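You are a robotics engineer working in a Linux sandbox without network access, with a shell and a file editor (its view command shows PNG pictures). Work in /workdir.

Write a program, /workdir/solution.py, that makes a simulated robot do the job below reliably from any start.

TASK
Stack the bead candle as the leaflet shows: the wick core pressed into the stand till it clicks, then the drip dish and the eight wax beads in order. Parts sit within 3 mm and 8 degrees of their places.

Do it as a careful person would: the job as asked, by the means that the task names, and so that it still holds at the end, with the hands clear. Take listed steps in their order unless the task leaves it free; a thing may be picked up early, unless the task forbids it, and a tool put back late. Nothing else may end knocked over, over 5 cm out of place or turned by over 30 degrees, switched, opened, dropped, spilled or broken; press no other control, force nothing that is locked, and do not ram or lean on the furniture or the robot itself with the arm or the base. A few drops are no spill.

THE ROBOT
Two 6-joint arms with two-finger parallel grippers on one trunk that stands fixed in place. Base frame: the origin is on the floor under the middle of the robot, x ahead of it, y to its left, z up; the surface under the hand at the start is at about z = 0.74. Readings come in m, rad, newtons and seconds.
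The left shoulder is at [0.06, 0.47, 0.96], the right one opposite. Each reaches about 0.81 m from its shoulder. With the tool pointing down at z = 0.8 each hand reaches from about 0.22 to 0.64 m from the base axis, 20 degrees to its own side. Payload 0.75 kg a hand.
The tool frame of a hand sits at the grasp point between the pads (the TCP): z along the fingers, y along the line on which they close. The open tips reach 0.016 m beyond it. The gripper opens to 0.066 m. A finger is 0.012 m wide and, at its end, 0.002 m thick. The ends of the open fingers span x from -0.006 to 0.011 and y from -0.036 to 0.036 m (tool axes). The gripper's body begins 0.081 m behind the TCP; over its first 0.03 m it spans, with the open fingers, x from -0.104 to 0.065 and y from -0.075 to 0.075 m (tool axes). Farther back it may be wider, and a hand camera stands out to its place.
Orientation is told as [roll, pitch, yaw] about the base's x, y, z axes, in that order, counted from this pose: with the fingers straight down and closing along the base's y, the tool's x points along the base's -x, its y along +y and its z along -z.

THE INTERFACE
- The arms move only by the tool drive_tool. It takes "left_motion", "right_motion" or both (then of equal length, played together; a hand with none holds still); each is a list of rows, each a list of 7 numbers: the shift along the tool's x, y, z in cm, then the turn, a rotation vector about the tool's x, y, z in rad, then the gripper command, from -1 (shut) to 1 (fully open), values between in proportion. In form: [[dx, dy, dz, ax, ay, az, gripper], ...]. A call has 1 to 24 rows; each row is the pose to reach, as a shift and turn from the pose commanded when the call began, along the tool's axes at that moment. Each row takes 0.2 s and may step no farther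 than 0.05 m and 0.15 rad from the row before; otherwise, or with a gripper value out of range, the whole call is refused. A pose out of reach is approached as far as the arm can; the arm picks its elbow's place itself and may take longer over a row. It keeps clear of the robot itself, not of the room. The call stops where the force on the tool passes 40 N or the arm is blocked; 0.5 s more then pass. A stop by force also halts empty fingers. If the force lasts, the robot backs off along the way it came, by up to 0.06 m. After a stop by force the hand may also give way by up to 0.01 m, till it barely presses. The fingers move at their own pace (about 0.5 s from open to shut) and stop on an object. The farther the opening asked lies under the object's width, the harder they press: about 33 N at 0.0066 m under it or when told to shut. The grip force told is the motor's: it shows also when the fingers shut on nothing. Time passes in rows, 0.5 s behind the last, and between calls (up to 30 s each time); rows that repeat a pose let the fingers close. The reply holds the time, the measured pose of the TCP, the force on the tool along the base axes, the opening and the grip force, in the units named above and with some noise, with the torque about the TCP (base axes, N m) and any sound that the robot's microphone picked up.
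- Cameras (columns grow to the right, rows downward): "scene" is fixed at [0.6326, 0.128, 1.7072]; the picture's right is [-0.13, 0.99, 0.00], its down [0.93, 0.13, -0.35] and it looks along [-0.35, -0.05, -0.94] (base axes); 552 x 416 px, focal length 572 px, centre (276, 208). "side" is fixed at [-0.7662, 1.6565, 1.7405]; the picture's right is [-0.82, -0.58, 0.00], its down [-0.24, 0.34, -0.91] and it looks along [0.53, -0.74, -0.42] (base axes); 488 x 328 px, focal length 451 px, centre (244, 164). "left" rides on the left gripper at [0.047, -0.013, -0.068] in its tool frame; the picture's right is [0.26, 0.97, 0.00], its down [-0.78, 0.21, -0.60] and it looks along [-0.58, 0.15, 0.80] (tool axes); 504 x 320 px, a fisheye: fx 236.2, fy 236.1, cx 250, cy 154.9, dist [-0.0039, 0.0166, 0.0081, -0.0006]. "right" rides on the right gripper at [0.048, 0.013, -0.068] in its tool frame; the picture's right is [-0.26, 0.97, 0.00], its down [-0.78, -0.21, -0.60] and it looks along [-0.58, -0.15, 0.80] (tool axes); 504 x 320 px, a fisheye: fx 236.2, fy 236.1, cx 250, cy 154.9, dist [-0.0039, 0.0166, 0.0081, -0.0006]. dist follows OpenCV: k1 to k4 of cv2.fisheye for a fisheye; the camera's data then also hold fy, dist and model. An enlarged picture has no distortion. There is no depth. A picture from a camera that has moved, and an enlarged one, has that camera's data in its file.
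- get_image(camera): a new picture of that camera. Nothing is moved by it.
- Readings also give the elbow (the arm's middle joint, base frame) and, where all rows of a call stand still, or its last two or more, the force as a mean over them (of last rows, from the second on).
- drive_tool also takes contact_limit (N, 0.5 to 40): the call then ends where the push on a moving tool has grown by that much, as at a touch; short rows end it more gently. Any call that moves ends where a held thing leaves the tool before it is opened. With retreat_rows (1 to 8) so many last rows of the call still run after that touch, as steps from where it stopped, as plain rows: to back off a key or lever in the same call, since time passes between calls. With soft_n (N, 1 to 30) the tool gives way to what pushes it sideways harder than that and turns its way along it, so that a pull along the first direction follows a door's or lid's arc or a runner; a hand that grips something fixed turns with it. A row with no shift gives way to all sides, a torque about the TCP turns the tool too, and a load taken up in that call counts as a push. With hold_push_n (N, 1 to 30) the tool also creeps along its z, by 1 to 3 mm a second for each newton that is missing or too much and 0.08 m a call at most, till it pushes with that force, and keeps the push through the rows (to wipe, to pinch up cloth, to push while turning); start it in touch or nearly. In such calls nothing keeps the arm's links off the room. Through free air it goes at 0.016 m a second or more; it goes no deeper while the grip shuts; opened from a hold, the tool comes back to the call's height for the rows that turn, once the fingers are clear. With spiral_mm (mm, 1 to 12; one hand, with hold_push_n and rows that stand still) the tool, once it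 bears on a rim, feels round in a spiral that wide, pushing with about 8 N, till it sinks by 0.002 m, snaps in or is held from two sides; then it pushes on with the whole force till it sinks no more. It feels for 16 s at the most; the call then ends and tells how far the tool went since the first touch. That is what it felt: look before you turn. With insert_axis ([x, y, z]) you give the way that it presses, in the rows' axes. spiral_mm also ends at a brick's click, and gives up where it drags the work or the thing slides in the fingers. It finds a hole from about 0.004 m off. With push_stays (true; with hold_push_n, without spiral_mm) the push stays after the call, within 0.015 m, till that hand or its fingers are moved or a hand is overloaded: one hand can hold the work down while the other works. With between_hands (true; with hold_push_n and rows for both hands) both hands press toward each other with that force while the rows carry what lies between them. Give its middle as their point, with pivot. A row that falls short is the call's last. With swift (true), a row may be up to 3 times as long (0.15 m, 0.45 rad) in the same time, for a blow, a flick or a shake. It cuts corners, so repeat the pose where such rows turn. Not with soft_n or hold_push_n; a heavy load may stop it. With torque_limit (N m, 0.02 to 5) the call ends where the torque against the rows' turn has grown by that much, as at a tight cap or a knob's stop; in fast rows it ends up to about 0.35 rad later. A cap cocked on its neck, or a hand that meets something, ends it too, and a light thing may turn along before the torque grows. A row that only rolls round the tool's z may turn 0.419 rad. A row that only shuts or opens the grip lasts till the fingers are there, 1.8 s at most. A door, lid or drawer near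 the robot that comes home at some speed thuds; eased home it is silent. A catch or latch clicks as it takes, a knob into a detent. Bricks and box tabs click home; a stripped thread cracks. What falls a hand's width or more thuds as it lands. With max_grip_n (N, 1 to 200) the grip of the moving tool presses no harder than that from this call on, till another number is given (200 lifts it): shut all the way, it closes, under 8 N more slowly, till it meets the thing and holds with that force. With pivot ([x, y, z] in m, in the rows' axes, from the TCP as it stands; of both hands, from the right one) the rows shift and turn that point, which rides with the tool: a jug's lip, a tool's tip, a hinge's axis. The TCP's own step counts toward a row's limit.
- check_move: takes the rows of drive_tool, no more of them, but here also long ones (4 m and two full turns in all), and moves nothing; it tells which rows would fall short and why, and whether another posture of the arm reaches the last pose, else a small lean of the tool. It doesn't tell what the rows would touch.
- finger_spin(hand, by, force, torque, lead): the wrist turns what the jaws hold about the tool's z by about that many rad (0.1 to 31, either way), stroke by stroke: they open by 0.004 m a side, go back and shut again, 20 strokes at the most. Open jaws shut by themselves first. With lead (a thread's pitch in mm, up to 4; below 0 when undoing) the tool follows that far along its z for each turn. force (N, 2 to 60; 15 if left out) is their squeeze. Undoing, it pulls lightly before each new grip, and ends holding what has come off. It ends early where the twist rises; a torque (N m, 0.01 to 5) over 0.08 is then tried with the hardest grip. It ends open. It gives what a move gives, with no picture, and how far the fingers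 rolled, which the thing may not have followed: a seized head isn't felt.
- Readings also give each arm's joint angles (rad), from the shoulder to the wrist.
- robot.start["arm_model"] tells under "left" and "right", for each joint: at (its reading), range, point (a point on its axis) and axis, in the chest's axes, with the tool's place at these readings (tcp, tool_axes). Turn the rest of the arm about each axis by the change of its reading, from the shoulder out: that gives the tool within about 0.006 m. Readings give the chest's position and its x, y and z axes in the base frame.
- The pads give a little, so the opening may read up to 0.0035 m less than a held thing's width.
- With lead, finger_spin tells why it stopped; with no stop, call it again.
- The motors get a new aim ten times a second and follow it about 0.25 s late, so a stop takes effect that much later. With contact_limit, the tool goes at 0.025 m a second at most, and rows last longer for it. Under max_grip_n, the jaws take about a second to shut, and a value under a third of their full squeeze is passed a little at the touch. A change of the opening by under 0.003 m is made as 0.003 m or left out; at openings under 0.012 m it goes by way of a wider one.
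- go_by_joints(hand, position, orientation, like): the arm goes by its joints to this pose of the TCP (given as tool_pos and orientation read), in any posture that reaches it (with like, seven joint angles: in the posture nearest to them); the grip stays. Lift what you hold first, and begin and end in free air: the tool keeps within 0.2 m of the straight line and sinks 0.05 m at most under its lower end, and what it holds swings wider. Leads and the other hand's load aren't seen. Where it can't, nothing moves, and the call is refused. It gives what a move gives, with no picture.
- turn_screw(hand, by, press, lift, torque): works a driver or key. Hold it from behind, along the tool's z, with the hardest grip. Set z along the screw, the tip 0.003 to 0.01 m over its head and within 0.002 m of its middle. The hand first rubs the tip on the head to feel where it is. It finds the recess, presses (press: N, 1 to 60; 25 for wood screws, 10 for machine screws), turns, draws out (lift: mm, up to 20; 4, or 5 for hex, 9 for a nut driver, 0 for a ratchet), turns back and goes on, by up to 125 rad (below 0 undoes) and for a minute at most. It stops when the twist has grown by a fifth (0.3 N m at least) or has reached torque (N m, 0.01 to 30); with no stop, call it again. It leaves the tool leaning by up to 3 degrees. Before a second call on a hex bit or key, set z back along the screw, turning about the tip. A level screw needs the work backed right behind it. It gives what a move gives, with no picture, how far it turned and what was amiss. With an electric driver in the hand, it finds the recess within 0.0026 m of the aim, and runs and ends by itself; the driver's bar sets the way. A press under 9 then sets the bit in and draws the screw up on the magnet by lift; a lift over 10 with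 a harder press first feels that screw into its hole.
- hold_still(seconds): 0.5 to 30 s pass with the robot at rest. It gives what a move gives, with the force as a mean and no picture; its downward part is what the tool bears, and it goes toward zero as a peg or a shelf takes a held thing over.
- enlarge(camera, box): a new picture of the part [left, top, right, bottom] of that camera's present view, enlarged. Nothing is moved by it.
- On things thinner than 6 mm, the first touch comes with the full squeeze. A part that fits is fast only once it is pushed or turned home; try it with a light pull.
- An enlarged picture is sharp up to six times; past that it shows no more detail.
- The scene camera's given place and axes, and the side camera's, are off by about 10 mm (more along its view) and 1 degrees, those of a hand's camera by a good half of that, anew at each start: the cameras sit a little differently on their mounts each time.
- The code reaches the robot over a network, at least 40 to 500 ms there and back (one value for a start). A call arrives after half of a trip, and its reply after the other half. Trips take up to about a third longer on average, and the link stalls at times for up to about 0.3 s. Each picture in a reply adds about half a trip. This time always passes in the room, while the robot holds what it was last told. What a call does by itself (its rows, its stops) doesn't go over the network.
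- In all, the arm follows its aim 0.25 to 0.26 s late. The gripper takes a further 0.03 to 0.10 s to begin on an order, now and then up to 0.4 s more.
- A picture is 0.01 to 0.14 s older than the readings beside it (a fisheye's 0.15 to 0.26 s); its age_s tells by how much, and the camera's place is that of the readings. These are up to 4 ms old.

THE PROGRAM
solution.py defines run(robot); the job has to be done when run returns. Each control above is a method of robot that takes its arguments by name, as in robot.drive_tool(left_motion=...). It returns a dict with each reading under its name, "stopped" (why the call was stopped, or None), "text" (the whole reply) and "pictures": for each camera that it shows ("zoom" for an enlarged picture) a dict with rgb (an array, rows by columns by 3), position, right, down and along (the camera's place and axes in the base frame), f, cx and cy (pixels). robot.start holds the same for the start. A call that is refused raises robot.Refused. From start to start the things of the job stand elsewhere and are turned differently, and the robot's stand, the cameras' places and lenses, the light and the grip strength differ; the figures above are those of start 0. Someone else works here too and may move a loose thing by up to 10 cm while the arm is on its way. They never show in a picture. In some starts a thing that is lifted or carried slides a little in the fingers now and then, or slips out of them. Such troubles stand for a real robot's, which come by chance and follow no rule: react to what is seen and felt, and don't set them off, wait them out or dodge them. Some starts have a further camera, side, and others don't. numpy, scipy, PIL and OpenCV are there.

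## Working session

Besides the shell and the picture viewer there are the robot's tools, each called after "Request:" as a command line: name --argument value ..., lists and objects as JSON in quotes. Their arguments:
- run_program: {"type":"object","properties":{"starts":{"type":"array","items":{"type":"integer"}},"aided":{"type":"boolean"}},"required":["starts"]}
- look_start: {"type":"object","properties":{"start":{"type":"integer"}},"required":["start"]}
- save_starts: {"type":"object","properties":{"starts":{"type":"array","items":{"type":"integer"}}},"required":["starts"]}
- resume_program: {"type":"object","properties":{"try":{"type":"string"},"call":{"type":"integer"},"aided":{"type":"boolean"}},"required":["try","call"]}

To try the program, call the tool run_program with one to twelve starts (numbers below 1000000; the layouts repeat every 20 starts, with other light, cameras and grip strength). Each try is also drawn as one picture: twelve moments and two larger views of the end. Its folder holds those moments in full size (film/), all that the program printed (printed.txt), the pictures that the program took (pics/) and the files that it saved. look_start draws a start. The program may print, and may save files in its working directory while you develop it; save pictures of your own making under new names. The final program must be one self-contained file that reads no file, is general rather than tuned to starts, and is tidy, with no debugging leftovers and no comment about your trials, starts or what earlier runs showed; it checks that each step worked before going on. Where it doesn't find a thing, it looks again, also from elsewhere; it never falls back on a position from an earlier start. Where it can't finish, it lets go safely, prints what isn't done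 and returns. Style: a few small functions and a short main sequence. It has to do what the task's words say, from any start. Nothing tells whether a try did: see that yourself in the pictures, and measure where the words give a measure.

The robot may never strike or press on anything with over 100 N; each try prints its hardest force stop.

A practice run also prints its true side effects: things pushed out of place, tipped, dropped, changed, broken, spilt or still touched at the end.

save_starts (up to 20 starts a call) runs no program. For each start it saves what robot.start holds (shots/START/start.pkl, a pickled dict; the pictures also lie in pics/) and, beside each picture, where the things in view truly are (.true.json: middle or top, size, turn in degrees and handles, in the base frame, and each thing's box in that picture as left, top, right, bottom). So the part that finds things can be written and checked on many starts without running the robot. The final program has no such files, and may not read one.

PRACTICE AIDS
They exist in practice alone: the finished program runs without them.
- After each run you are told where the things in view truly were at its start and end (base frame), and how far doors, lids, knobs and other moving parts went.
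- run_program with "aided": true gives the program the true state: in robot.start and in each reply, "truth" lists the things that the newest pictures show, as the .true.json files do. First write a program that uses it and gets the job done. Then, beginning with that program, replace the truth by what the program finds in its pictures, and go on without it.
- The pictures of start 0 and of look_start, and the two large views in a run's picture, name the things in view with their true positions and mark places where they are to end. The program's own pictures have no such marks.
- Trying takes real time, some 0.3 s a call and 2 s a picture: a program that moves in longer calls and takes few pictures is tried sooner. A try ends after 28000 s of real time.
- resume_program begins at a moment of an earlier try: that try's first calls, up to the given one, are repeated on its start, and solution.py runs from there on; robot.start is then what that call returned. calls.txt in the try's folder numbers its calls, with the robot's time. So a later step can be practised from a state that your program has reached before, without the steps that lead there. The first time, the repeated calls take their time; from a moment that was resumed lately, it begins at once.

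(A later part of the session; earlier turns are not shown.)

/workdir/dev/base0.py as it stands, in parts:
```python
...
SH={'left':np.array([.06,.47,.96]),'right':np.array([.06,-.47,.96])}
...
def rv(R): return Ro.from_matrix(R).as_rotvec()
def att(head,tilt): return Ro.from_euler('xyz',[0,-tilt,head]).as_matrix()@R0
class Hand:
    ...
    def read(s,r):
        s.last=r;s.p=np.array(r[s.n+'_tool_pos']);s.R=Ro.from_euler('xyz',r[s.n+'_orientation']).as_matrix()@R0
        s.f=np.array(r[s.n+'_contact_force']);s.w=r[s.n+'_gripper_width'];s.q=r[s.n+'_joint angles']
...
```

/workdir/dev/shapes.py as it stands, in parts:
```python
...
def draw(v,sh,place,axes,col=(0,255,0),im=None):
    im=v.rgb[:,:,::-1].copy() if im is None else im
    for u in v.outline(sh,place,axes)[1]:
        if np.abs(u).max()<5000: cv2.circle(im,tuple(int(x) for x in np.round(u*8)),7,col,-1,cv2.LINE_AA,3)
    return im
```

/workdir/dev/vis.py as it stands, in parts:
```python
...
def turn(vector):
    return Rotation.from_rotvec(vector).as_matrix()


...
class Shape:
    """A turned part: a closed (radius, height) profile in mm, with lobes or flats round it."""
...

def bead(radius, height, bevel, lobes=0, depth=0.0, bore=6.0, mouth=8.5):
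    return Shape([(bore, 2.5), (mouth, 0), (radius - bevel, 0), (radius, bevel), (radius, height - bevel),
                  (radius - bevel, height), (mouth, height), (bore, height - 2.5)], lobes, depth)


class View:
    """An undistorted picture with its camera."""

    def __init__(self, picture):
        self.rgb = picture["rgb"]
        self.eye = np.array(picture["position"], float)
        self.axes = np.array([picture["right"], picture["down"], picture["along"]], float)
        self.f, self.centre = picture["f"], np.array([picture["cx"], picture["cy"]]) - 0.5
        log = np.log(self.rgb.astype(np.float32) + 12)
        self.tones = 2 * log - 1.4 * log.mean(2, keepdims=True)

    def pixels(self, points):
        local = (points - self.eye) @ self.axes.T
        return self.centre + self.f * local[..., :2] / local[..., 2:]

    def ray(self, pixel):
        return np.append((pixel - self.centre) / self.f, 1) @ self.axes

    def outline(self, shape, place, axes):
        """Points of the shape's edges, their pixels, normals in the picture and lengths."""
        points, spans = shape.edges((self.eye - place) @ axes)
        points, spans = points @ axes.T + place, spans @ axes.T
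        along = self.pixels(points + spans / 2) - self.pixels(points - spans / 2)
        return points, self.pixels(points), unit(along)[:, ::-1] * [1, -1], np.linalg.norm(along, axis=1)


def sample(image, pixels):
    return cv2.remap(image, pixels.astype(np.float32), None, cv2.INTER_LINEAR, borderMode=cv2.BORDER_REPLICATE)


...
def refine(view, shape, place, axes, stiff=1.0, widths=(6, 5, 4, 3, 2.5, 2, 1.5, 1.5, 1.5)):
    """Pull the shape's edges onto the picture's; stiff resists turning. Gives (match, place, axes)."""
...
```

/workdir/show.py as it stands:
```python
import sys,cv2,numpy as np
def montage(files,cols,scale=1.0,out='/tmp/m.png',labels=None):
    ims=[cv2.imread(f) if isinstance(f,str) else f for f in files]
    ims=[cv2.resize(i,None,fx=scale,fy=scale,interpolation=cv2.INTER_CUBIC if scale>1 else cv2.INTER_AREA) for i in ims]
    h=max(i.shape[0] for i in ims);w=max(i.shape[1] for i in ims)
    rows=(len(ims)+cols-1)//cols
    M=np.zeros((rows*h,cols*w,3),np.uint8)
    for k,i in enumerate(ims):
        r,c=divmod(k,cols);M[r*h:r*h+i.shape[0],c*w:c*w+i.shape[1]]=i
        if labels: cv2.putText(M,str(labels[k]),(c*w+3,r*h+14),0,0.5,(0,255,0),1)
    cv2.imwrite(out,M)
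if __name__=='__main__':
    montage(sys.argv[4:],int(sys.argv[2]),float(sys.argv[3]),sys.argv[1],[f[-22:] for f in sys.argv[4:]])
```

Request:
run_program --starts '[0]' --aided true

```text
start 0: the program ran to its end; ended at 105 s after 49 calls; force stops 0; side effects: none; picture: runs/006_start0/film.png
truly, at the start (base frame, m): iron candle stand middle [0.401, 0.089, 0.757], turned -95.0 degrees; drip dish middle [0.356, -0.075, 0.754], turned 70.0 degrees; fluted wax bead middle [0.411, 0.268, 0.757], turned -165.0 degrees; flat wax bead middle [0.393, 0.428, 0.754], turned -132.0 degrees; round wax bead middle [0.366, -0.228, 0.76], turned -77.0 degrees; six-sided wax bead middle [0.299, 0.415, 0.756], turned 7.0 degrees; drum wax bead middle [0.441, -0.133, 0.756], turned 143.0 degrees; flower wax bead middle [0.312, 0.228, 0.754], turned -28.0 degrees; cone wax bead middle [0.46, -0.013, 0.756], turned 10.0 degrees; small wax bead middle [0.34, 0.317, 0.755], turned 44.0 degrees; wick core middle [0.454, -0.209, 0.825], turned 89.0 degrees; core board middle [0.411, -0.132, 0.755], turned -91.0 degrees; bead candle leaflet middle [0.646, 0.089, 0.873], turned -87.0 degrees; bead board middle [0.379, 0.333, 0.744], turned -85.0 degrees
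truly, at the end (base frame, m): iron candle stand middle [0.401, 0.089, 0.757], turned -95.0 degrees; drip dish middle [0.356, -0.075, 0.754], turned 70.0 degrees; fluted wax bead middle [0.411, 0.268, 0.757], turned -165.0 degrees; flat wax bead middle [0.393, 0.428, 0.754], turned -132.0 degrees; round wax bead middle [0.366, -0.228, 0.76], turned -77.0 degrees; six-sided wax bead middle [0.299, 0.415, 0.756], turned 7.0 degrees; drum wax bead middle [0.441, -0.133, 0.756], turned 143.0 degrees; flower wax bead middle [0.312, 0.228, 0.754], turned -28.0 degrees; cone wax bead middle [0.46, -0.013, 0.756], turned 10.0 degrees; small wax bead middle [0.34, 0.317, 0.755], turned 44.0 degrees; wick core middle [0.454, -0.209, 0.825], turned 89.0 degrees; bead board middle [0.379, 0.333, 0.744], turned -85.0 degrees; core board middle [0.411, -0.132, 0.755], turned -91.0 degrees; bead candle leaflet middle [0.646, 0.089, 0.873], turned -87.0 degrees
-0.4 -0.3 -0.1] [-0.6  0.   1.1]
 81.0 [-1.1 -2.4  4.3] [-0.3 -0.2 -0.1] [-1.1  0.1  0.8]
 81.8 [-0.9 -2.2  4.2] [-0.4 -0.2 -0.2] [-1.9  1.   0.5]
 82.7 [-0.7 -2.3  4. ] [-0.4 -0.2 -0.1] [-1.3  1.1  0.7]
out 1mm
 83.5 [-2.2 -0.9  2.4] [-0.2 -0.  -0.1] [-2.6  1.6  0.1]
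 84.4 [-2.9 -0.2  2.1] [-0.2 -0.  -0.1] [-2.   1.8  0.2]
 85.3 [-3.  -0.1  1.7] [-0.2 -0.  -0.1] [-2.2  2.9  0.3]
 86.1 [-3.1 -0.1  1.8] [-0.2 -0.  -0.1] [-2.9  2.1  0.9]
 87.0 [-3.4  0.   2.5] [-0.2 -0.  -0.1] [-1.7  3.3 -0.6]
 87.8 [-2.9  0.   2. ] [-0.2 -0.  -0.1] [-2.9  2.5 -0.4]
touch
 90.8 [ 3.7 -2.4  7.3] [-0.6 -0.6  0.4] [ 1.  -0.3  1.2]
STOP stopped in row 11 (left hand): the force on the tool changed by as much as was asked; the commanded pose now lies on the row's line, as far along as the tool got
clock: 93.7
left_tool_pos: [0.3023, 0.0897, 0.7579]
left_orientation: [0.003, -0.449, -0.806]
left_contact_force: [-2.1, 2.7, 7.3]
left_moment: [0.29, -0.16, 0.11]
left_gripper_width: 0.066
left_grip_force: 0.1
left_joint angles: [1.052, 0.529, 0.0, 2.035, -0.656, 0.18, 0.869]
left_elbow: [0.1601, 0.294, 1.1891]
right_tool_pos: [0.2495, -0.6173, 1.0162]
right_orientation: [0.017, -0.189, -0.67]
right_contact_force: [-0.7, 0.2, 0.1]
right_moment: [0.0, 0.0, -0.03]
right_gripper_width: 0.066
right_grip_force: 0.0
right_joint angles: [-0.675, -0.51, 0.0, 2.21, 0.019, 1.255, -0.012]
right_elbow: [-0.0139, -0.4111, 1.2509]
left joints allow a turn about the tool's z of: [1.745, -2.269]
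chest position: [-0.0002, 0.0, 0.96]
chest axes: [[1.0, 0.0, 0.0001], [0.0, 1.0, 0.0], [-0.0001, 0.0, 1.0]]
stopped in row 11 (left hand): the force on the tool changed by as much as was asked; the commanded pose now lies on the row's line, as far along as the tool got
 93.7 [ 2.3 -0.3 27.9] [-0.3 -0.5  0.4] [-2.1  2.7  7.3]
 94.5 [ 2.  -0.2 27.9] [-0.1 -0.3  0.2] [-0.6  0.9  2.1]
> 95.6 [ 0.9  1.6 19.6] [ 0.6 -0.1 -0. ] [ 0.2 -0.9 -1.8]
 104.2 [ 0.6  1.6 21.5] [ 0.5 -0.1  0.1] [ 1.  -1.  -1.7]
0.5 ['every row is in reach']
0.53 ['every row is in reach']
0.56 ['left hand would fall short: row 1 (row 1: the arm is stretched; short by 0.02 m and 0.0 rad; no clear posture reaches the last pose from here; it does with the tool turned by [-0.035, -0.489, 0.175] rad about the base axes)']
0.59 ['left hand would fall short: row 1 (row 1: the arm is stretched; short by 0.044 m and 0.0 rad; no clear posture reaches the last pose from here; it does with the tool turned by [-0.384, -0.367, 0.0] rad about the base axes)']
```

```bash
cd /workdir; head -36 runs/006_start0/printed.txt
```

```text
> 6.1 [-0.1 -1.8  4.8] [-0.3 -0.1  0.1] [ 1.3 -1.2  0.4]
 7.2 [ 0.1 -2.1  4.4] [-0.4 -0.2 -0. ] [ 0.6 -1.5  0.9]
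 8.9 [ 0.1 -1.8  4.2] [-0.4 -0.2 -0. ] [ 0.2 -0.7  0.7]
 11.5 [-0.1 -1.8  3.4] [-0.3 -0.1  0. ] [ 1.  -0.4  1. ]
 16.2 [-0.2 -1.4  2.4] [-0.2 -0.1  0.1] [ 0.  -0.4  0.9]
 24.8 [-0.7 -1.2  1.4] [-0.2 -0.   0.1] [-0.4 -0.3  0.8]
> 26.5 [ 1.9 -2.2  6.8] [-0.5 -0.3  0.2] [ 0.5 -0.7  1.3]
 27.6 [ 1.9 -2.1  6.1] [-0.5 -0.3  0.2] [ 0.7 -1.4  1.6]
 29.3 [ 1.6 -2.   5.6] [-0.5 -0.3  0.2] [-1.  -0.2  2.3]
 31.9 [ 1.3 -1.6  4.8] [-0.4 -0.2  0.2] [ 0.6 -0.3  0.6]
 36.6 [ 0.7 -1.7  4. ] [-0.4 -0.2  0.2] [0.2 0.3 0.8]
 45.2 [ 0.1 -1.5  2.8] [-0.2 -0.   0.1] [-0.2  0.1  0.4]
> 46.7 [ -2.9   0.7 -14.8] [ 0.9  1.1 -0. ] [ 0.7  0.4 -1.9]
 47.8 [ -2.7   0.7 -14.3] [ 0.9  1.1 -0. ] [ 0.3  0.6 -1.5]
 49.5 [ -2.7   0.6 -13.5] [ 0.8  1.  -0. ] [ 0.7 -1.4 -2.2]
 52.1 [ -2.2   0.7 -12.4] [ 0.7  1.  -0.1] [ 0.1 -0.9 -2.2]
 56.8 [ -1.8   0.1 -10.8] [0.6 0.9 0. ] [ 0.4 -1.  -1.1]
 65.5 [-1.2 -0.1 -8.7] [0.4 0.7 0. ] [ 0.5 -0.3 -0.8]
steps down
 67.1 [ 0.6 -1.6  1.7] [-0.2  0.1  0. ] [ 1.7 -1.1 -0.3]
 68.6 [ 0.3 -1.2  6.6] [-0.6 -0.2  0. ] [ 0.  -0.1  1.9]
 70.1 [ 0.5 -1.4  7.9] [-0.6 -0.3  0. ] [ 0.1 -1.4  0.5]
 71.5 [ 1.2 -1.6  7.2] [-0.6 -0.2  0. ] [ 1.3 -1.   1.9]
 73.0 [ 0.9 -1.2  7.1] [-0.6 -0.2  0. ] [ 0.9 -0.1 -0.3]
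 74.4 [ 1.4 -1.7  7.2] [-0.5 -0.3  0.1] [ 1.  -0.8  1.2]
 75.9 [ 0.9 -0.9  6.8] [-0.5 -0.3  0.1] [1.1 0.5 1.6]
 77.3 [ 1.2 -1.2  6.4] [-0.6 -0.4  0.1] [-0.3 -1.1  2.9]
side 1mm
 78.4 [-0.3 -1.9  5.7] [-0.5 -0.3  0.1] [-0.3 -0.6  1.5]
 79.2 [-0.4 -2.1  5.4] [-0.5 -0.3 -0.1] [0.6 0.5 1.5]
 80.1 [-1.1 -2.3  4.8] [-0.4 -0.3 -0.1] [-0.6  0.   1.1]
 81.0 [-1.1 -2.4  4.3] [-0.3 -0.2 -0.1] [-1.1  0.1  0.8]
 81.8 [-0.9 -2.2  4.2] [-0.4 -0.2 -0.2] [-1.9  1.   0.5]
 82.7 [-0.7 -2.3  4. ] [-0.4 -0.2 -0.1] [-1.3  1.1  0.7]
out 1mm
 83.5 [-2.2 -0.9  2.4] [-0.2 -0.  -0.1] [-2.6  1.6  0.1]
```

```bash
cd /workdir; export OMP_NUM_THREADS=1 OPENBLAS_NUM_THREADS=1; python3 - <<'E'
s=open('dev/vis.py').read()
a=s.index("def bead(");b=s.index("class View")
s=s[:a]+'''def bead(outside, lobes=0, depth=0.0):
    height = outside[-1][1]
    return Shape([(5.5, 2), (7.5, 0), *outside, (7.5, height), (5.5, height - 2)], lobes, depth)


def bevelled(radius, height, bevel):
    return [(radius - bevel, 0), (radius, bevel), (radius, height - bevel), (radius - bevel, height)]


SHAPES = {
    "stand": Shape([(0, 0), (55, 0), (55, 8.1), (16.8, 12), (12, 34), (7.5, 34), (5.2, 31.5), (5.2, 12), (0, 12)]),
    "dish": Shape([(5.5, 2.7), (7.5, 0), (28.6, 0), (29, 11), (27.3, 11), (27.5, 2.7)]),
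    "fluted": bead(bevelled(25.5, 16, 2), 16, 0.034),
    "flat": bead(bevelled(23, 10, 1.2)),
    "round": bead([(10, 0), (14.2, 1.4), (16, 2.8), (18.5, 5.5), (19.6, 8.2), (20, 11),
                   (19.6, 13.8), (18.4, 16.5), (15.9, 19.2), (14, 20.6), (10, 22)]),
    "six-sided": bead(bevelled(26, 14, 1.5), 6),
    "drum": bead(bevelled(17, 14, 2.5)),
    "flower": bead(bevelled(22, 10, 1), 8, 0.077),
    "cone": bead([(19.2, 0), (20, 1), (20, 7.2), (17, 12.9), (12.5, 18)]),
    "small": bead(bevelled(14, 12, 2)),
}


'''+s[b:]
open('dev/vis.py','w').write(s)
E
cat > dev/t2.py <<'E'
import sys,pickle,time;sys.path[:0]=['dev','.']
from shapes import *
from show import montage
from scipy.optimize import least_squares
np.set_printoptions(precision=1,suppress=True,linewidth=200)
F=pickle.load(open('/tmp/fits.pkl','rb'))[19:];i=0;ims=[]
for s in (19,31,38):
  D={}
  for e in pickle.load(open(f'runs/005_start{s}/log.pkl','rb')):
    k=e['tag'].split()[0]
    if not e['zoom'] or k not in G: continue
    r=F[i][2];i+=1
    t=e['truth'][e['tag'].rsplit(' ',1)[0]];sh=SHAPES[{'iron':'stand','drip':'dish'}.get(k,k)];v=View(e['pic'])
    r=max([refine(v,sh,r[1],turn(np.random.randn(3)*.02*j)@r[2]) for j in range(3)],key=lambda r:r[0])
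    D.setdefault(e['cam'],[]).append((e,t,r[1]+r[2][:,2]*sh.height/2,r[2][:,2],r[0]))
    if k in('flat','drip') and s==31:ims.append(draw(v,sh,*r[1:]))
  for cam in('left',):
    def f(x):
        o=[]
        for e,t,c,a,_ in D[cam]:
            E=e['R']@turn(x[:3])@e['R'].T
            o.append(np.r_[(e['p']+E@(c-e['p'])+e['R']@x[3:6]-t['centre'])*1000,np.degrees((E@a)[:2])*(t['tilt']==0)])
        return np.ravel(o)
    r=least_squares(f,np.zeros(6));print(s,cam,np.degrees(r.x[:3]),r.x[3:]*1000)
    for d,x in zip(D[cam],r.fun.reshape(-1,5)):print('  %-24s'%d[0]['tag'],x,'%.2f'%d[4])
montage(ims,3,1)
E
python3 dev/t2.py
```

```text
19 left [ 2.6  1.2 -4. ] [-9.9  7.   6.5]
  iron candle stand 120    [ 1.2 -1.6  2.1  0.3 -0. ] 0.65
  iron candle stand 50     [ 0.4 -3.   2.3 -0.3  0.3] 0.55
  fluted wax bead 120      [ 0.6  0.6 -0.8  0.3  0.4] 0.70
  fluted wax bead 50       [-0.5 -0.5 -0.6  0.5  0.6] 0.73
  flat wax bead 120        [-1.2  2.6  0.6  0.1  0.6] 0.69
  flat wax bead 50         [-1.7  0.1  0.5  0.4  1.1] 0.67
  six-sided wax bead 120   [0.2 2.2 0.  0.6 0.7] 0.64
  six-sided wax bead 50    [-0.1  1.5 -0.5  1.   1.2] 0.68
  flower wax bead 120      [ 0.3 -1.  -1.6  0.  -0. ] 0.68
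  flower wax bead 50       [-1.1 -2.2 -1.4  0.  -0. ] 0.49
  small wax bead 120       [ 0.4  0.8 -0.4  0.6  0.5] 0.73
  small wax bead 50        [-1.7 -1.  -0.3  1.1  1. ] 0.71
31 left [ 2.5 -0.8  0.7] [-5.2  1.9  6.8]
  iron candle stand 120    [ 0.5  0.5  2.  -0.2 -0.4] 0.67
  iron candle stand 50     [ 1.   1.4  2.3 -0.3  0. ] 0.65
  fluted wax bead 120      [-0.  -0.4 -0.7 -0.1 -0.2] 0.71
  fluted wax bead 50       [ 0.6  0.2 -0.9  0.2  0.1] 0.73
  flat wax bead 120        [ 0.1  0.3  0.2 -0.  -0. ] 0.70
  flat wax bead 50         [-0.3 -0.9  0.1  0.1  0.8] 0.67
  six-sided wax bead 120   [ 0.8  1.7 -0.  -0.1 -0.2] 0.65
  six-sided wax bead 50    [ 0.1 -0.  -0.2  0.3  0.5] 0.69
  flower wax bead 120      [ 0.3  0.5 -1.2 -0.2 -0.3] 0.73
  flower wax bead 50       [ 0.5  0.9 -1.   0.3  0.1] 0.71
  small wax bead 120       [ 0.  -2.8 -0.   0.   0. ] 0.66
  small wax bead 50        [ 0.2 -2.5 -0.4  0.   0. ] 0.67
38 left [ 1.9 -1.3  1.5] [ 1.6 -0.4  1.5]
  iron candle stand 120    [ 0.7  1.8  2.5  0.1 -0.4] 0.62
  iron candle stand 50     [ 1.   0.   2.8 -0.7  0.1] 0.55
  fluted wax bead 120      [ 0.2 -0.3 -0.7  0.2 -0.2] 0.68
  fluted wax bead 50       [ 0.6 -0.1 -0.3  0.1 -0.1] 0.69
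  flat wax bead 120        [ 0.3  1.9 -0.6 -0.  -0. ] 0.66
  flat wax bead 50         [ 0.8  2.2 -0.5 -0.  -0. ] 0.64
  six-sided wax bead 120   [-0.3 -1.8 -0.1  0.1  0.3] 0.63
  six-sided wax bead 50    [-0.7 -2.2  0.4  0.4  0.6] 0.64
  flower wax bead 120      [-0.2 -2.4 -0.2  0.2  0.1] 0.71
  flower wax bead 50       [ 0.4 -1.6 -0.1  0.2  0.2] 0.70
  small wax bead 120       [ 0.1  0.6 -2.  -0.  -0. ] 0.66
  small wax bead 50        [ 0.3  1.  -1.1 -0.  -0. ] 0.65
```

View /tmp/m.png

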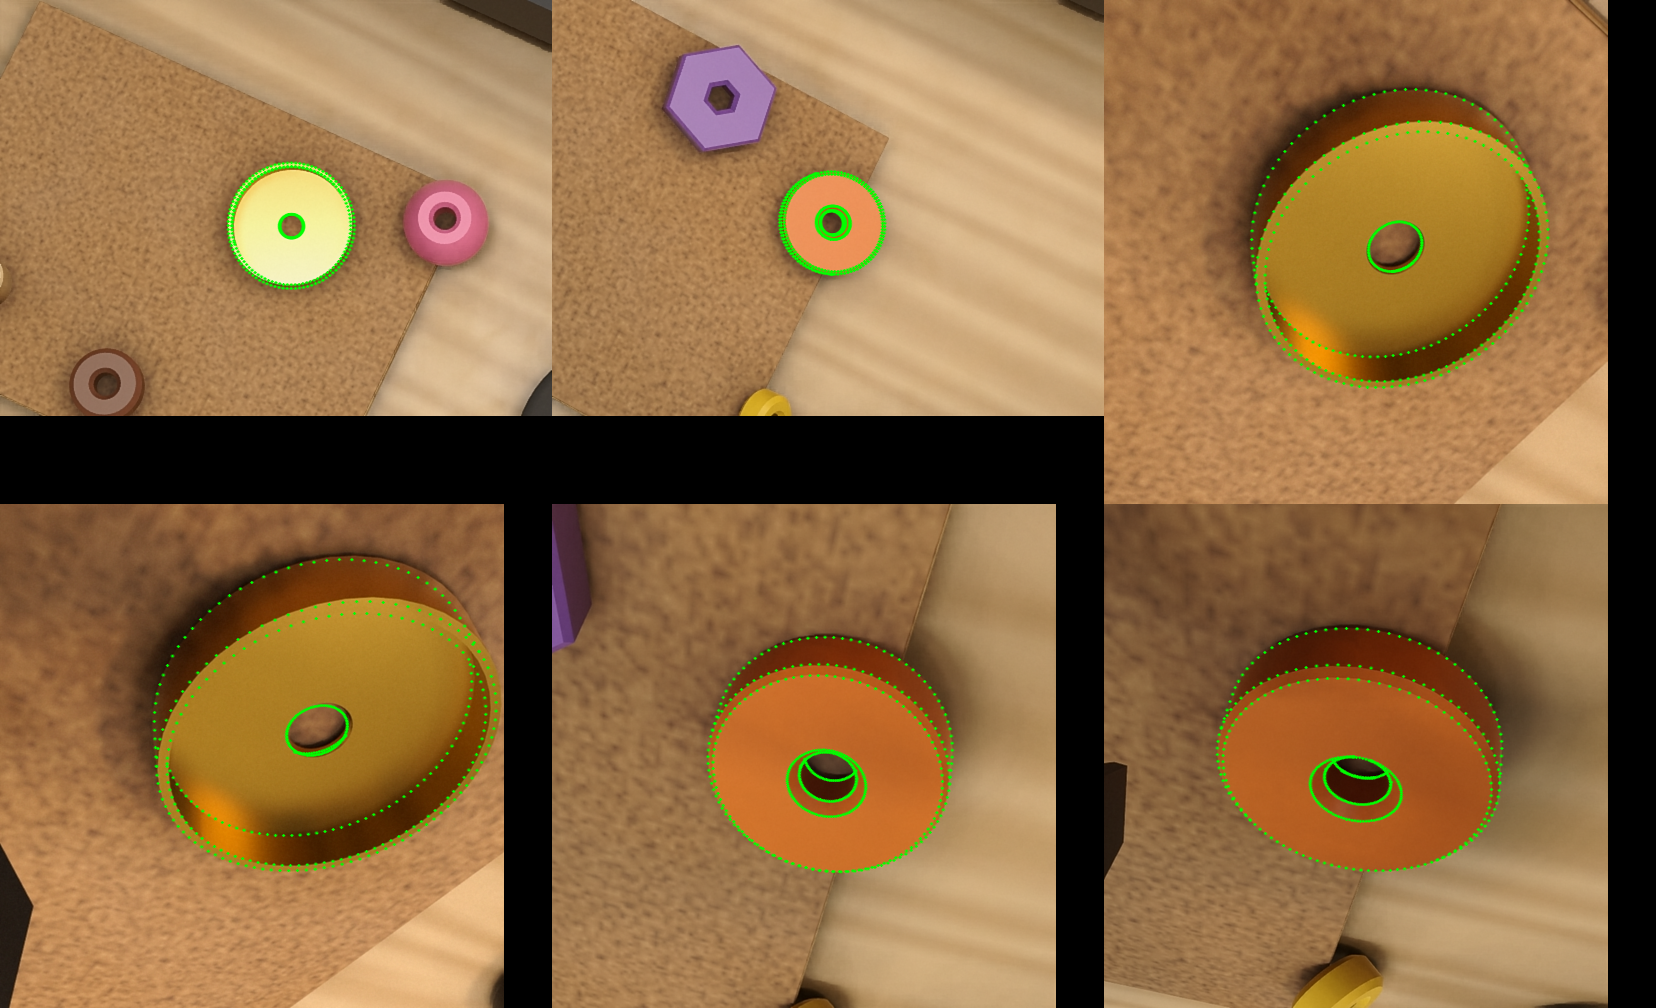

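```bash
cd /workdir; cat > /tmp/a.py <<'E'
import sys,pickle,json;sys.path[:0]=['dev','.']
from vis import *
from show import montage
np.set_printoptions(precision=2,suppress=True,linewidth=200)
A={};ims=[]
for s in range(20):
    st=pickle.load(open(f'shots/{s}/start.pkl','rb'));v=View(st['pictures']['scene'])
    Y,X=np.meshgrid(np.arange(-.42,.62,.002),np.arange(.16,.66,.002))
    px=v.pixels(np.dstack([X,Y,0*X+.76]));o=cv2.remap(v.rgb,np.float32(px),None,cv2.INTER_LINEAR);ims.append(o[:,:,::-1])
    def ch(rgb):
        l=np.log(rgb+8.);return np.stack([l[...,0]-l[...,1],l[...,1]-l[...,2],l.mean(-1)],-1)
    c=ch(o).reshape(-1,3);m=(c[:,0]>.08)&(c[:,1]>.15)&(c[:,2]>4.4);ref=np.median(c[m],0)
    A.setdefault('ref',[]).append(ref)
    for t in json.load(open(f'shots/{s}/pics/000_scene.true.json'))['things']:
        if 'box' not in t:continue
        b=np.array(t['box']);a=np.arange(24)*np.pi/12
        u=(b[:2]+b[2:])/2-.5+(b[2:]-b[:2])/2*np.c_[np.cos(a),np.sin(a)]*(.6 if 'board' not in t['name'] else .4)
        A.setdefault(t['name'],[]).append(np.median(ch(sample(v.rgb,u[None]))[0],0)-ref)
for k,a in A.items():print('%-22s'%k,np.median(a,0),np.min(a,0),np.max(a,0))
montage(ims,4,.8,labels=range(20))
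E
python3 /tmp/a.py
```

```text
ref                    [0.18 0.29 5.09] [0.12 0.25 5.02] [0.25 0.32 5.28]
iron candle stand      [-0.12 -0.21 -0.73] [-0.13 -0.24 -0.94] [-0.09 -0.2  -0.68]
drip dish              [-0.03  0.38  0.11] [-0.25 -0.31 -0.55] [0.09 0.78 0.44]
fluted wax bead        [-0.57 -0.26  0.05] [-0.95 -0.29 -0.25] [-0.51 -0.25  0.17]
flat wax bead          [ 0.28  0.22 -0.08] [ 0.19  0.07 -0.4 ] [0.41 0.77 0.07]
round wax bead         [-0.1  -0.11  0.28] [-0.22 -0.15  0.07] [-0.09 -0.09  0.34]
six-sided wax bead     [ 0.09 -0.64  0.05] [ 0.07 -0.79 -0.08] [ 0.21 -0.59  0.1 ]
drum wax bead          [ 0.13 -0.09 -0.34] [ 0.02 -0.19 -0.72] [ 0.28  0.05 -0.09]
flower wax bead        [-0.32 -0.61 -0.15] [-0.57 -0.82 -0.44] [-0.24 -0.48  0.01]
cone wax bead          [ 0.38 -0.48  0.04] [ 0.13 -0.53 -0.11] [ 0.46 -0.41  0.23]
small wax bead         [-0.05  0.35  0.14] [-0.21  0.17 -0.18] [0.02 0.81 0.26]
wick core              [ 0.02  0.02 -0.08] [-0.07 -0.12 -0.4 ] [0.11 0.12 0.11]
core board             [ 0.09  0.11 -0.23] [ 0.08  0.09 -0.27] [ 0.11  0.13 -0.14]
bead candle leaflet    [-0.12 -0.2   0.22] [-0.13 -0.23 -0.15] [-0.08 -0.15  0.33]
bead board             [ 0.09  0.1  -0.16] [ 0.09  0.08 -0.23] [ 0.11  0.14 -0.11]
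folded teal t-shirt    [-0.8  -0.24 -0.51] [-0.89 -0.26 -0.76] [-0.12 -0.21 -0.42]
```

View /tmp/m.png

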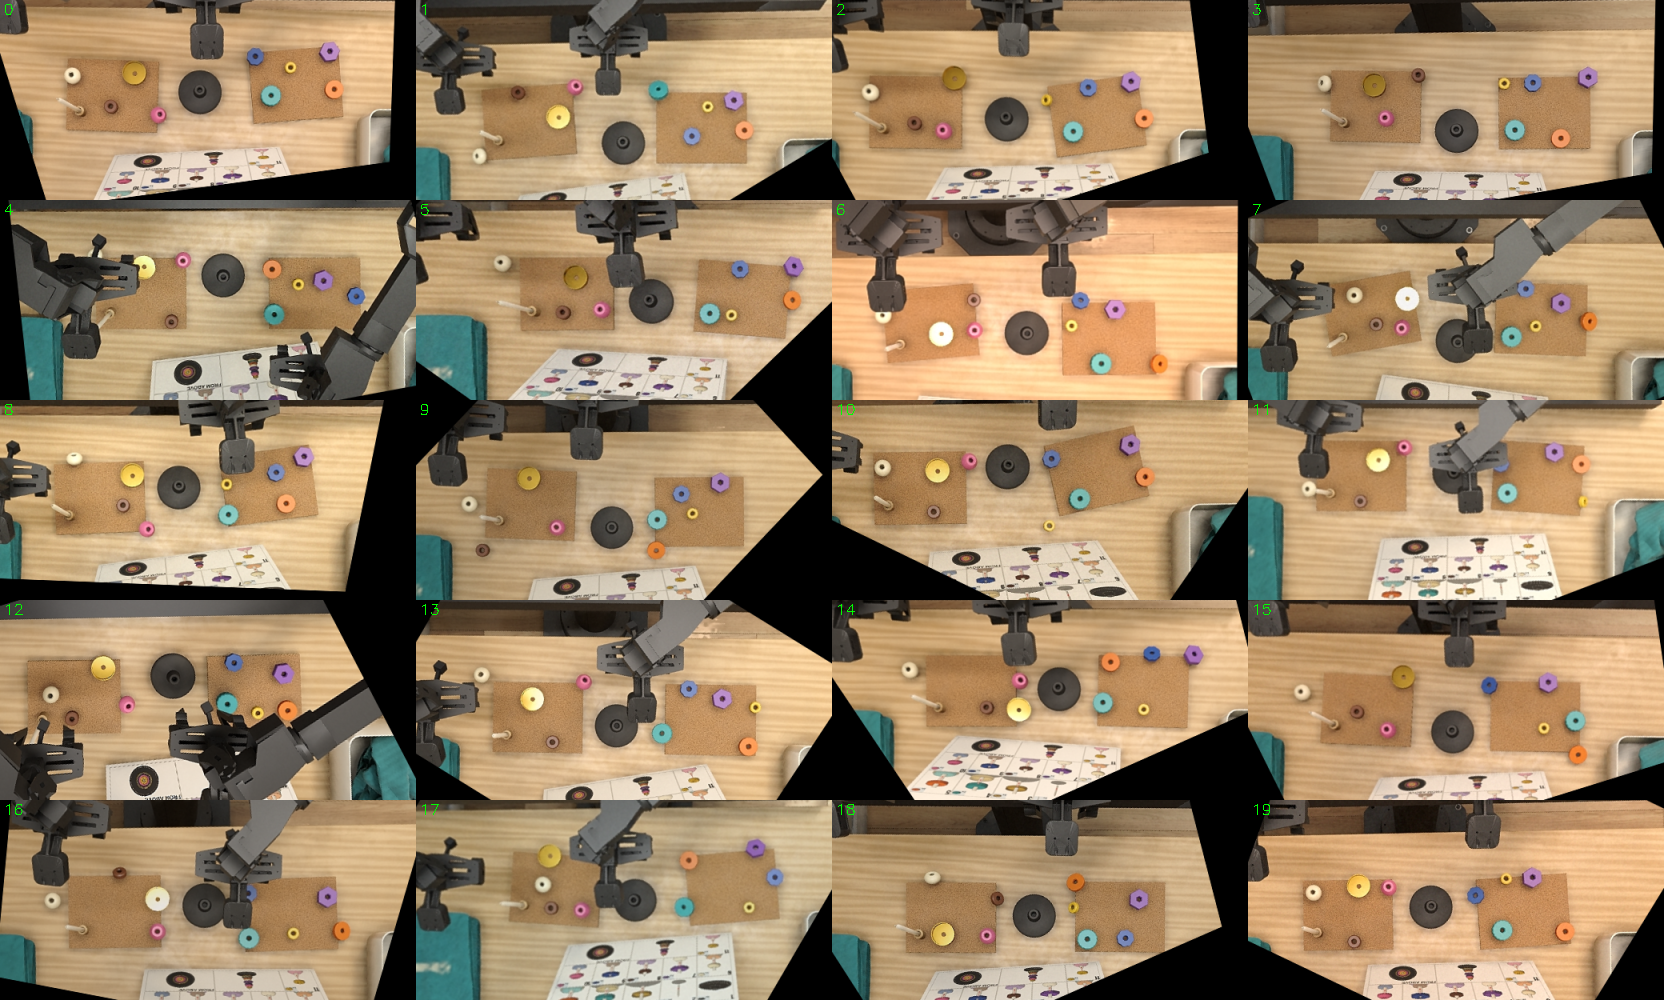

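```bash
cd /workdir; cat > /tmp/a.py <<'E'
exec(open('dev/base0.py').read())
for s in ('005_start19','005_start31','004_start3'):
  for e in pickle.load(open(f'runs/{s}/log.pkl','rb')):
    if e['cam']!='scene' and not e['zoom'] and (e['tag'].endswith(' 50') or s=='005_start31' and e['cam']=='left'):
        c=np.array(e['truth'][e['tag'].rsplit(' ',1)[0]]['centre']);d=c-SH[e['cam']]
        R=att(np.arctan2(d[1],d[0]),.8 if 'wick' in e['tag'] else .44)
        print('%-24s'%e['tag'],e['cam'][0],'%.2f'%np.hypot(*d[:2]),np.degrees(e['q'])[4:].round(),np.degrees(rv(R.T@e['R'])))
E
python3 /tmp/a.py
```

```text
iron candle stand 50     l 0.60 [ 0. 28. -0.] [ 2.3 -0.2  4.6]
drip dish 50             r 0.44 [-1. 12.  1.] [0.2 0.2 0.1]
fluted wax bead 50       l 0.51 [ 1. 19. -0.] [ 0.2  0.1 -0.2]
flat wax bead 50         l 0.45 [-0. 12.  0.] [0.  0.  0.1]
six-sided wax bead 50    l 0.35 [ 7.  3. -7.] [0.5 0.2 0.1]
flower wax bead 50       l 0.47 [-0. 15.  1.] [-0.  -0.1 -0.3]
cone wax bead 50         r 0.50 [ 0. 19. -0.] [-0.1  0.4 -0.4]
small wax bead 50        l 0.39 [ 2.  6. -1.] [ 0.1 -0.1 -0.7]
wick core 50             r 0.48 [ -1. -13.   1.] [-0.3 -0.   0.1]
iron candle stand 120    l 0.46 [ 1. 23. -1.] [0.1 0.  0. ]
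iron candle stand 50     l 0.46 [ 0. 14. -0.] [ 0.1 -0.  -0.1]
drip dish 50             r 0.45 [-0. 12.  0.] [ 0.1 -0.1 -0.2]
fluted wax bead 120      l 0.40 [ 1. 19. -1.] [0.3 0.1 0.5]
fluted wax bead 50       l 0.40 [ 1.  8. -2.] [0.2 0.  0.3]
flat wax bead 120        l 0.26 [ 0. 21.  0.] [ 0.3 -0.1 -0.1]
flat wax bead 50         l 0.26 [-6. -5.  6.] [ 0.4 -0.  -0.3]
six-sided wax bead 120   l 0.25 [ 1. 23. -1.] [ 0.3 -0.1  0. ]
six-sided wax bead 50    l 0.25 [-5. -5.  5.] [0.4 0.  0.1]
flower wax bead 120      l 0.35 [ 0. 17. -0.] [ 0.1 -0.6 -0.1]
flower wax bead 50       l 0.35 [ 2.  3. -2.] [ 0.1 -0.  -0.1]
cone wax bead 50         r 0.49 [-1. 18.  0.] [ 0.3  0.1 -0.2]
small wax bead 120       l 0.35 [-0. 17.  1.] [ 0.  -0.2 -0.3]
small wax bead 50        l 0.35 [ 14.   2. -14.] [ 0.5 -0.1 -0.1]
wick core 50             r 0.42 [ -0. -19.   0.] [-0.   0.1  0.1]
iron candle stand 50     l 0.58 [ 0. 28. -0.] [ 0.1 -0.1  0.2]
drip dish 50             r 0.47 [-0. 14.  0.] [0.  0.  0.1]
fluted wax bead 50       l 0.49 [-1. 17.  1.] [-0.2  0.1 -0.3]
flat wax bead 50         l 0.47 [ 2. 14. -2.] [ 0.6 -0.1  0.2]
round wax bead 50        r 0.38 [ 2.  5. -2.] [-0.2  0.2  0.1]
six-sided wax bead 50    l 0.31 [ 0. -1. -1.] [ 0.1 -0.1  0.4]
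drum wax bead 50         r 0.54 [-1. 23.  1.] [ 0.3 -0.3  0.3]
flower wax bead 50       l 0.37 [0. 4. 0.] [ 0.1 -0.2 -0. ]
small wax bead 50        l 0.41 [-2.  8.  2.] [-0.3 -0.1  0. ]
wick core 50             r 0.49 [ -0. -12.   0.] [-0.   0.1 -0. ]
```

```bash
cd /workdir; cat > dev/t3.py <<'E'
import sys,pickle,json;sys.path[:0]=['dev','.']
from vis import *
from scipy import ndimage
from show import montage
np.set_printoptions(precision=2,suppress=True,linewidth=200)
COL={
'stand':((-.12,-.21,-.65),(-.12,-.22,-1.1)),
'core':((0,0,-.05),(-.07,-.11,.2)),
'dish':((.02,.8,-.45),(-.05,.35,.25),(-.2,-.28,.42)),
'fluted':((-.45,-.25,.15),(-1,-.28,-.3)),
'flat':((.22,.1,.05),(.45,.8,-.4)),
'round':((-.09,-.08,.1),(-.16,-.15,.35)),
'six-sided':((.05,-.55,.15),(.22,-.85,-.3)),
'drum':((.05,-.15,-.15),(.3,0,-.8)),
'flower':((-.25,-.5,0),(-.6,-.9,-.5)),
'cone':((.2,-.42,.2),(.55,-.55,-.1)),
'small':((-.12,.25,.25),(0,.9,-.2))}
RAD={k:s.radius for k,s in SHAPES.items()};RAD['core']=.012
CELL=.002
GRID=np.dstack(np.meshgrid(np.arange(.14,.68,CELL),np.arange(-.46,.66,CELL),[.76],indexing='ij'))
def plan(v):
    log=np.log(cv2.remap(v.rgb,np.float32(v.pixels(GRID)),None,cv2.INTER_LINEAR)+8.)
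    c=log@np.array([[1,-1,0],[0,1,-1],[1/3,1/3,1/3]]).T
    m=(c>[.08,.15,4.4]).all(2)
    return c-np.median(c[m],0)
def like(c,tints):
    W=np.array([1,1,.35]);t=np.vstack([np.linspace(a,b,9) for a,b in zip(tints,tints[1:])])
    return np.exp(-np.min([(((c-x)*W)**2).sum(2) for x in t],0)/.12**2)
def cands(c,k):
    l=like(c,COL[k]);r=np.hypot(*np.mgrid[-45:46,-45:46])*CELL
    a=(r<RAD[k])&(r>.005);b=(r>RAD[k])&(r<RAD[k]+.012)
    s=cv2.filter2D(l,-1,a/a.sum()-b/b.sum())
    tb=like(c,((-.02,-.04,.1),(.1,.12,-.25)))
    s=s*(.3+cv2.filter2D(tb,-1,b/b.sum()))
    pk=(s==ndimage.maximum_filter(s,15))&(s>.1);o=np.argsort(-s[pk])[:6]
    return GRID[pk][o],s[pk][o],tb
if __name__=='__main__':
  ims=[]
  for s in range(20):
    st=pickle.load(open(f'shots/{s}/start.pkl','rb'));v=View(st['pictures']['scene']);c=plan(v);o=''
    T={}
    for t in json.load(open(f'shots/{s}/pics/000_scene.true.json'))['things']:
        T[{'iron':'stand','drip':'dish','wick':'core','core':'b'}.get(t['name'].split()[0],t['name'].split()[0])]=t
    for k in COL:
        if k not in T:o+='%-5s ----        '%k[:5];continue
        P,S,tb=cands(c,k);d=np.linalg.norm(P[:,:2]-T[k]['centre'][:2],axis=1);i=np.argmin(d) if len(d) else 0
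        o+='%-5s %s %.2f/%.2f '%(k[:5],i if d[i]<.03 else 'X',S[i],max(list(np.delete(S,i))+[0]))
    print('%2d'%s,o);ims.append(np.uint8(np.dstack([tb,like(c,((.09,.1,-.15),(.11,.14,-.3))),like(c,((-.02,-.04,.1),(0,0,0)))])*255))
  montage(ims,4,.7)
E
python3 dev/t3.py
```

```text
 0 stand 0 0.84/0.64 core  0 0.53/0.37 dish  0 0.61/0.36 flute 0 0.89/0.00 flat  0 0.81/0.11 round 0 0.87/0.32 six-s 0 0.81/0.00 drum  0 0.78/0.15 flowe 0 0.59/0.00 cone  0 0.67/0.00 small 0 0.61/0.12 
 1 stand 0 0.89/0.40 core  0 0.53/0.41 dish  0 0.73/0.22 flute 0 0.65/0.10 flat  0 0.82/0.11 round 0 0.73/0.37 six-s 0 0.79/0.00 drum  0 0.38/0.15 flowe 0 0.78/0.00 cone  0 0.54/0.00 small 0 0.57/0.23 
 2 stand 0 0.91/0.35 core  X 0.45/0.38 dish  0 0.45/0.30 flute 0 0.90/0.00 flat  0 0.84/0.11 round 0 0.78/0.38 six-s 0 0.84/0.00 drum  0 0.72/0.11 flowe 0 0.84/0.00 cone  0 0.73/0.00 small 0 0.63/0.00 
 3 stand 0 0.92/0.26 core  0 0.53/0.39 dish  0 0.50/0.25 flute 0 0.90/0.15 flat  0 0.72/0.11 round 0 0.74/0.33 six-s 0 0.83/0.00 drum  0 0.64/0.10 flowe 0 0.84/0.00 cone  0 0.74/0.00 small 0 0.56/0.00 
 4 stand 0 0.88/0.50 core  0 0.50/0.49 dish  0 0.55/0.21 flute 0 0.60/0.00 flat  0 0.65/0.13 round X 0.29/0.35 six-s 0 0.78/0.00 drum  0 0.68/0.14 flowe 0 0.84/0.00 cone  0 0.69/0.00 small 0 0.51/0.30 
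 5 stand 0 0.67/0.47 core  0 0.51/0.40 dish  0 0.49/0.21 flute 0 0.85/0.13 flat  0 0.86/0.00 round 0 0.85/0.34 six-s 0 0.75/0.00 drum  0 0.69/0.16 flowe 0 0.82/0.00 cone  0 0.69/0.00 small 0 0.44/0.00 
 6 stand 0 0.77/0.60 core  0 0.59/0.42 dish  0 0.61/0.39 flute 0 0.85/0.10 flat  0 0.27/0.15 round X 0.35/0.36 six-s 0 0.80/0.00 drum  0 0.60/0.16 flowe 0 0.62/0.00 cone  0 0.36/0.00 small 0 0.39/0.00 
 7 stand X 0.50/0.43 core  X 0.55/0.46 dish  X 0.74/0.29 flute X 0.87/0.11 flat  X 0.74/0.14 round X 0.81/0.31 six-s X 0.82/0.00 drum  X 0.74/0.14 flowe X 0.68/0.00 cone  X 0.66/0.00 small X 0.55/0.00 
 8 stand 0 0.86/0.58 core  X 0.37/0.42 dish  0 0.81/0.29 flute 0 0.76/0.00 flat  0 0.71/0.10 round 0 0.68/0.37 six-s 0 0.78/0.00 drum  0 0.81/0.15 flowe 0 0.72/0.00 cone  0 0.66/0.00 small 0 0.46/0.24 
 9 stand 0 0.87/0.62 core  0 0.57/0.43 dish  0 0.68/0.24 flute 0 0.87/0.11 flat  0 0.89/0.14 round 0 0.80/0.32 six-s 0 0.82/0.00 drum  0 0.50/0.16 flowe 0 0.84/0.00 cone  0 0.74/0.00 small 0 0.46/0.14 
10 stand 0 0.77/0.45 core  2 0.38/0.40 dish  0 0.72/0.29 flute 0 0.86/0.00 flat  0 0.81/0.00 round 0 0.82/0.29 six-s X 0.78/0.00 drum  0 0.71/0.15 flowe 0 0.65/0.00 cone  0 0.65/0.00 small 0 0.55/0.24 
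11 stand 4 0.21/0.47 core  0 0.58/0.47 dish  0 0.66/0.23 flute 0 0.81/0.11 flat  0 0.75/0.12 round 0 0.64/0.34 six-s 0 0.73/0.00 drum  0 0.82/0.13 flowe 1 0.14/0.14 cone  0 0.50/0.00 small 0 0.57/0.22 
12 stand 0 0.84/0.25 core  X 0.44/0.50 dish  0 0.68/0.23 flute 0 0.60/0.00 flat  0 0.57/0.00 round 0 0.71/0.27 six-s 0 0.74/0.00 drum  0 0.58/0.20 flowe 0 0.72/0.00 cone  0 0.80/0.00 small 0 0.64/0.21 
13 stand 0 0.63/0.32 core  0 0.56/0.44 dish  0 0.82/0.20 flute 0 0.84/0.13 flat  0 0.82/0.14 round 0 0.81/0.39 six-s 0 0.83/0.00 drum  0 0.70/0.18 flowe 0 0.83/0.00 cone  0 0.56/0.00 small 0 0.77/0.25 
14 stand 0 0.83/0.57 core  0 0.51/0.43 dish  0 0.71/0.27 flute 0 0.84/0.24 flat  0 0.68/0.10 round 0 0.83/0.36 six-s 0 0.64/0.00 drum  0 0.76/0.15 flowe 0 0.67/0.00 cone  0 0.61/0.00 small 0 0.67/0.33 
15 stand 0 0.90/0.39 core  0 0.56/0.39 dish  0 0.63/0.28 flute 0 0.89/0.18 flat  0 0.95/0.14 round 0 0.82/0.39 six-s 0 0.82/0.00 drum  0 0.73/0.12 flowe 0 0.61/0.00 cone  0 0.65/0.00 small 0 0.64/0.00 
16 stand 1 0.54/0.65 core  0 0.64/0.45 dish  0 0.82/0.24 flute 0 0.75/0.11 flat  0 0.85/0.00 round 0 0.75/0.29 six-s 0 0.86/0.00 drum  0 0.25/0.13 flowe 0 0.20/0.00 cone  0 0.66/0.00 small 0 0.57/0.00 
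17 stand 0 0.60/0.31 core  0 0.62/0.44 dish  0 0.71/0.31 flute 0 0.80/0.16 flat  0 0.72/0.12 round 0 0.92/0.36 six-s 0 0.69/0.00 drum  0 0.76/0.12 flowe 0 0.78/0.00 cone  0 0.66/0.00 small 0 0.43/0.15 
18 stand 0 0.83/0.35 core  0 0.47/0.39 dish  0 0.80/0.25 flute 0 0.80/0.16 flat  0 0.76/0.13 round 0 0.68/0.37 six-s 0 0.81/0.00 drum  0 0.36/0.15 flowe 0 0.82/0.00 cone  0 0.76/0.00 small 0 0.61/0.21 
19 stand 0 0.83/0.42 core  0 0.47/0.39 dish  0 0.72/0.31 flute 0 0.84/0.00 flat  0 0.77/0.11 round 0 0.87/0.36 six-s 0 0.75/0.00 drum  0 0.58/0.13 flowe 0 0.65/0.00 cone  0 0.60/0.00 small 0 0.53/0.26 
```

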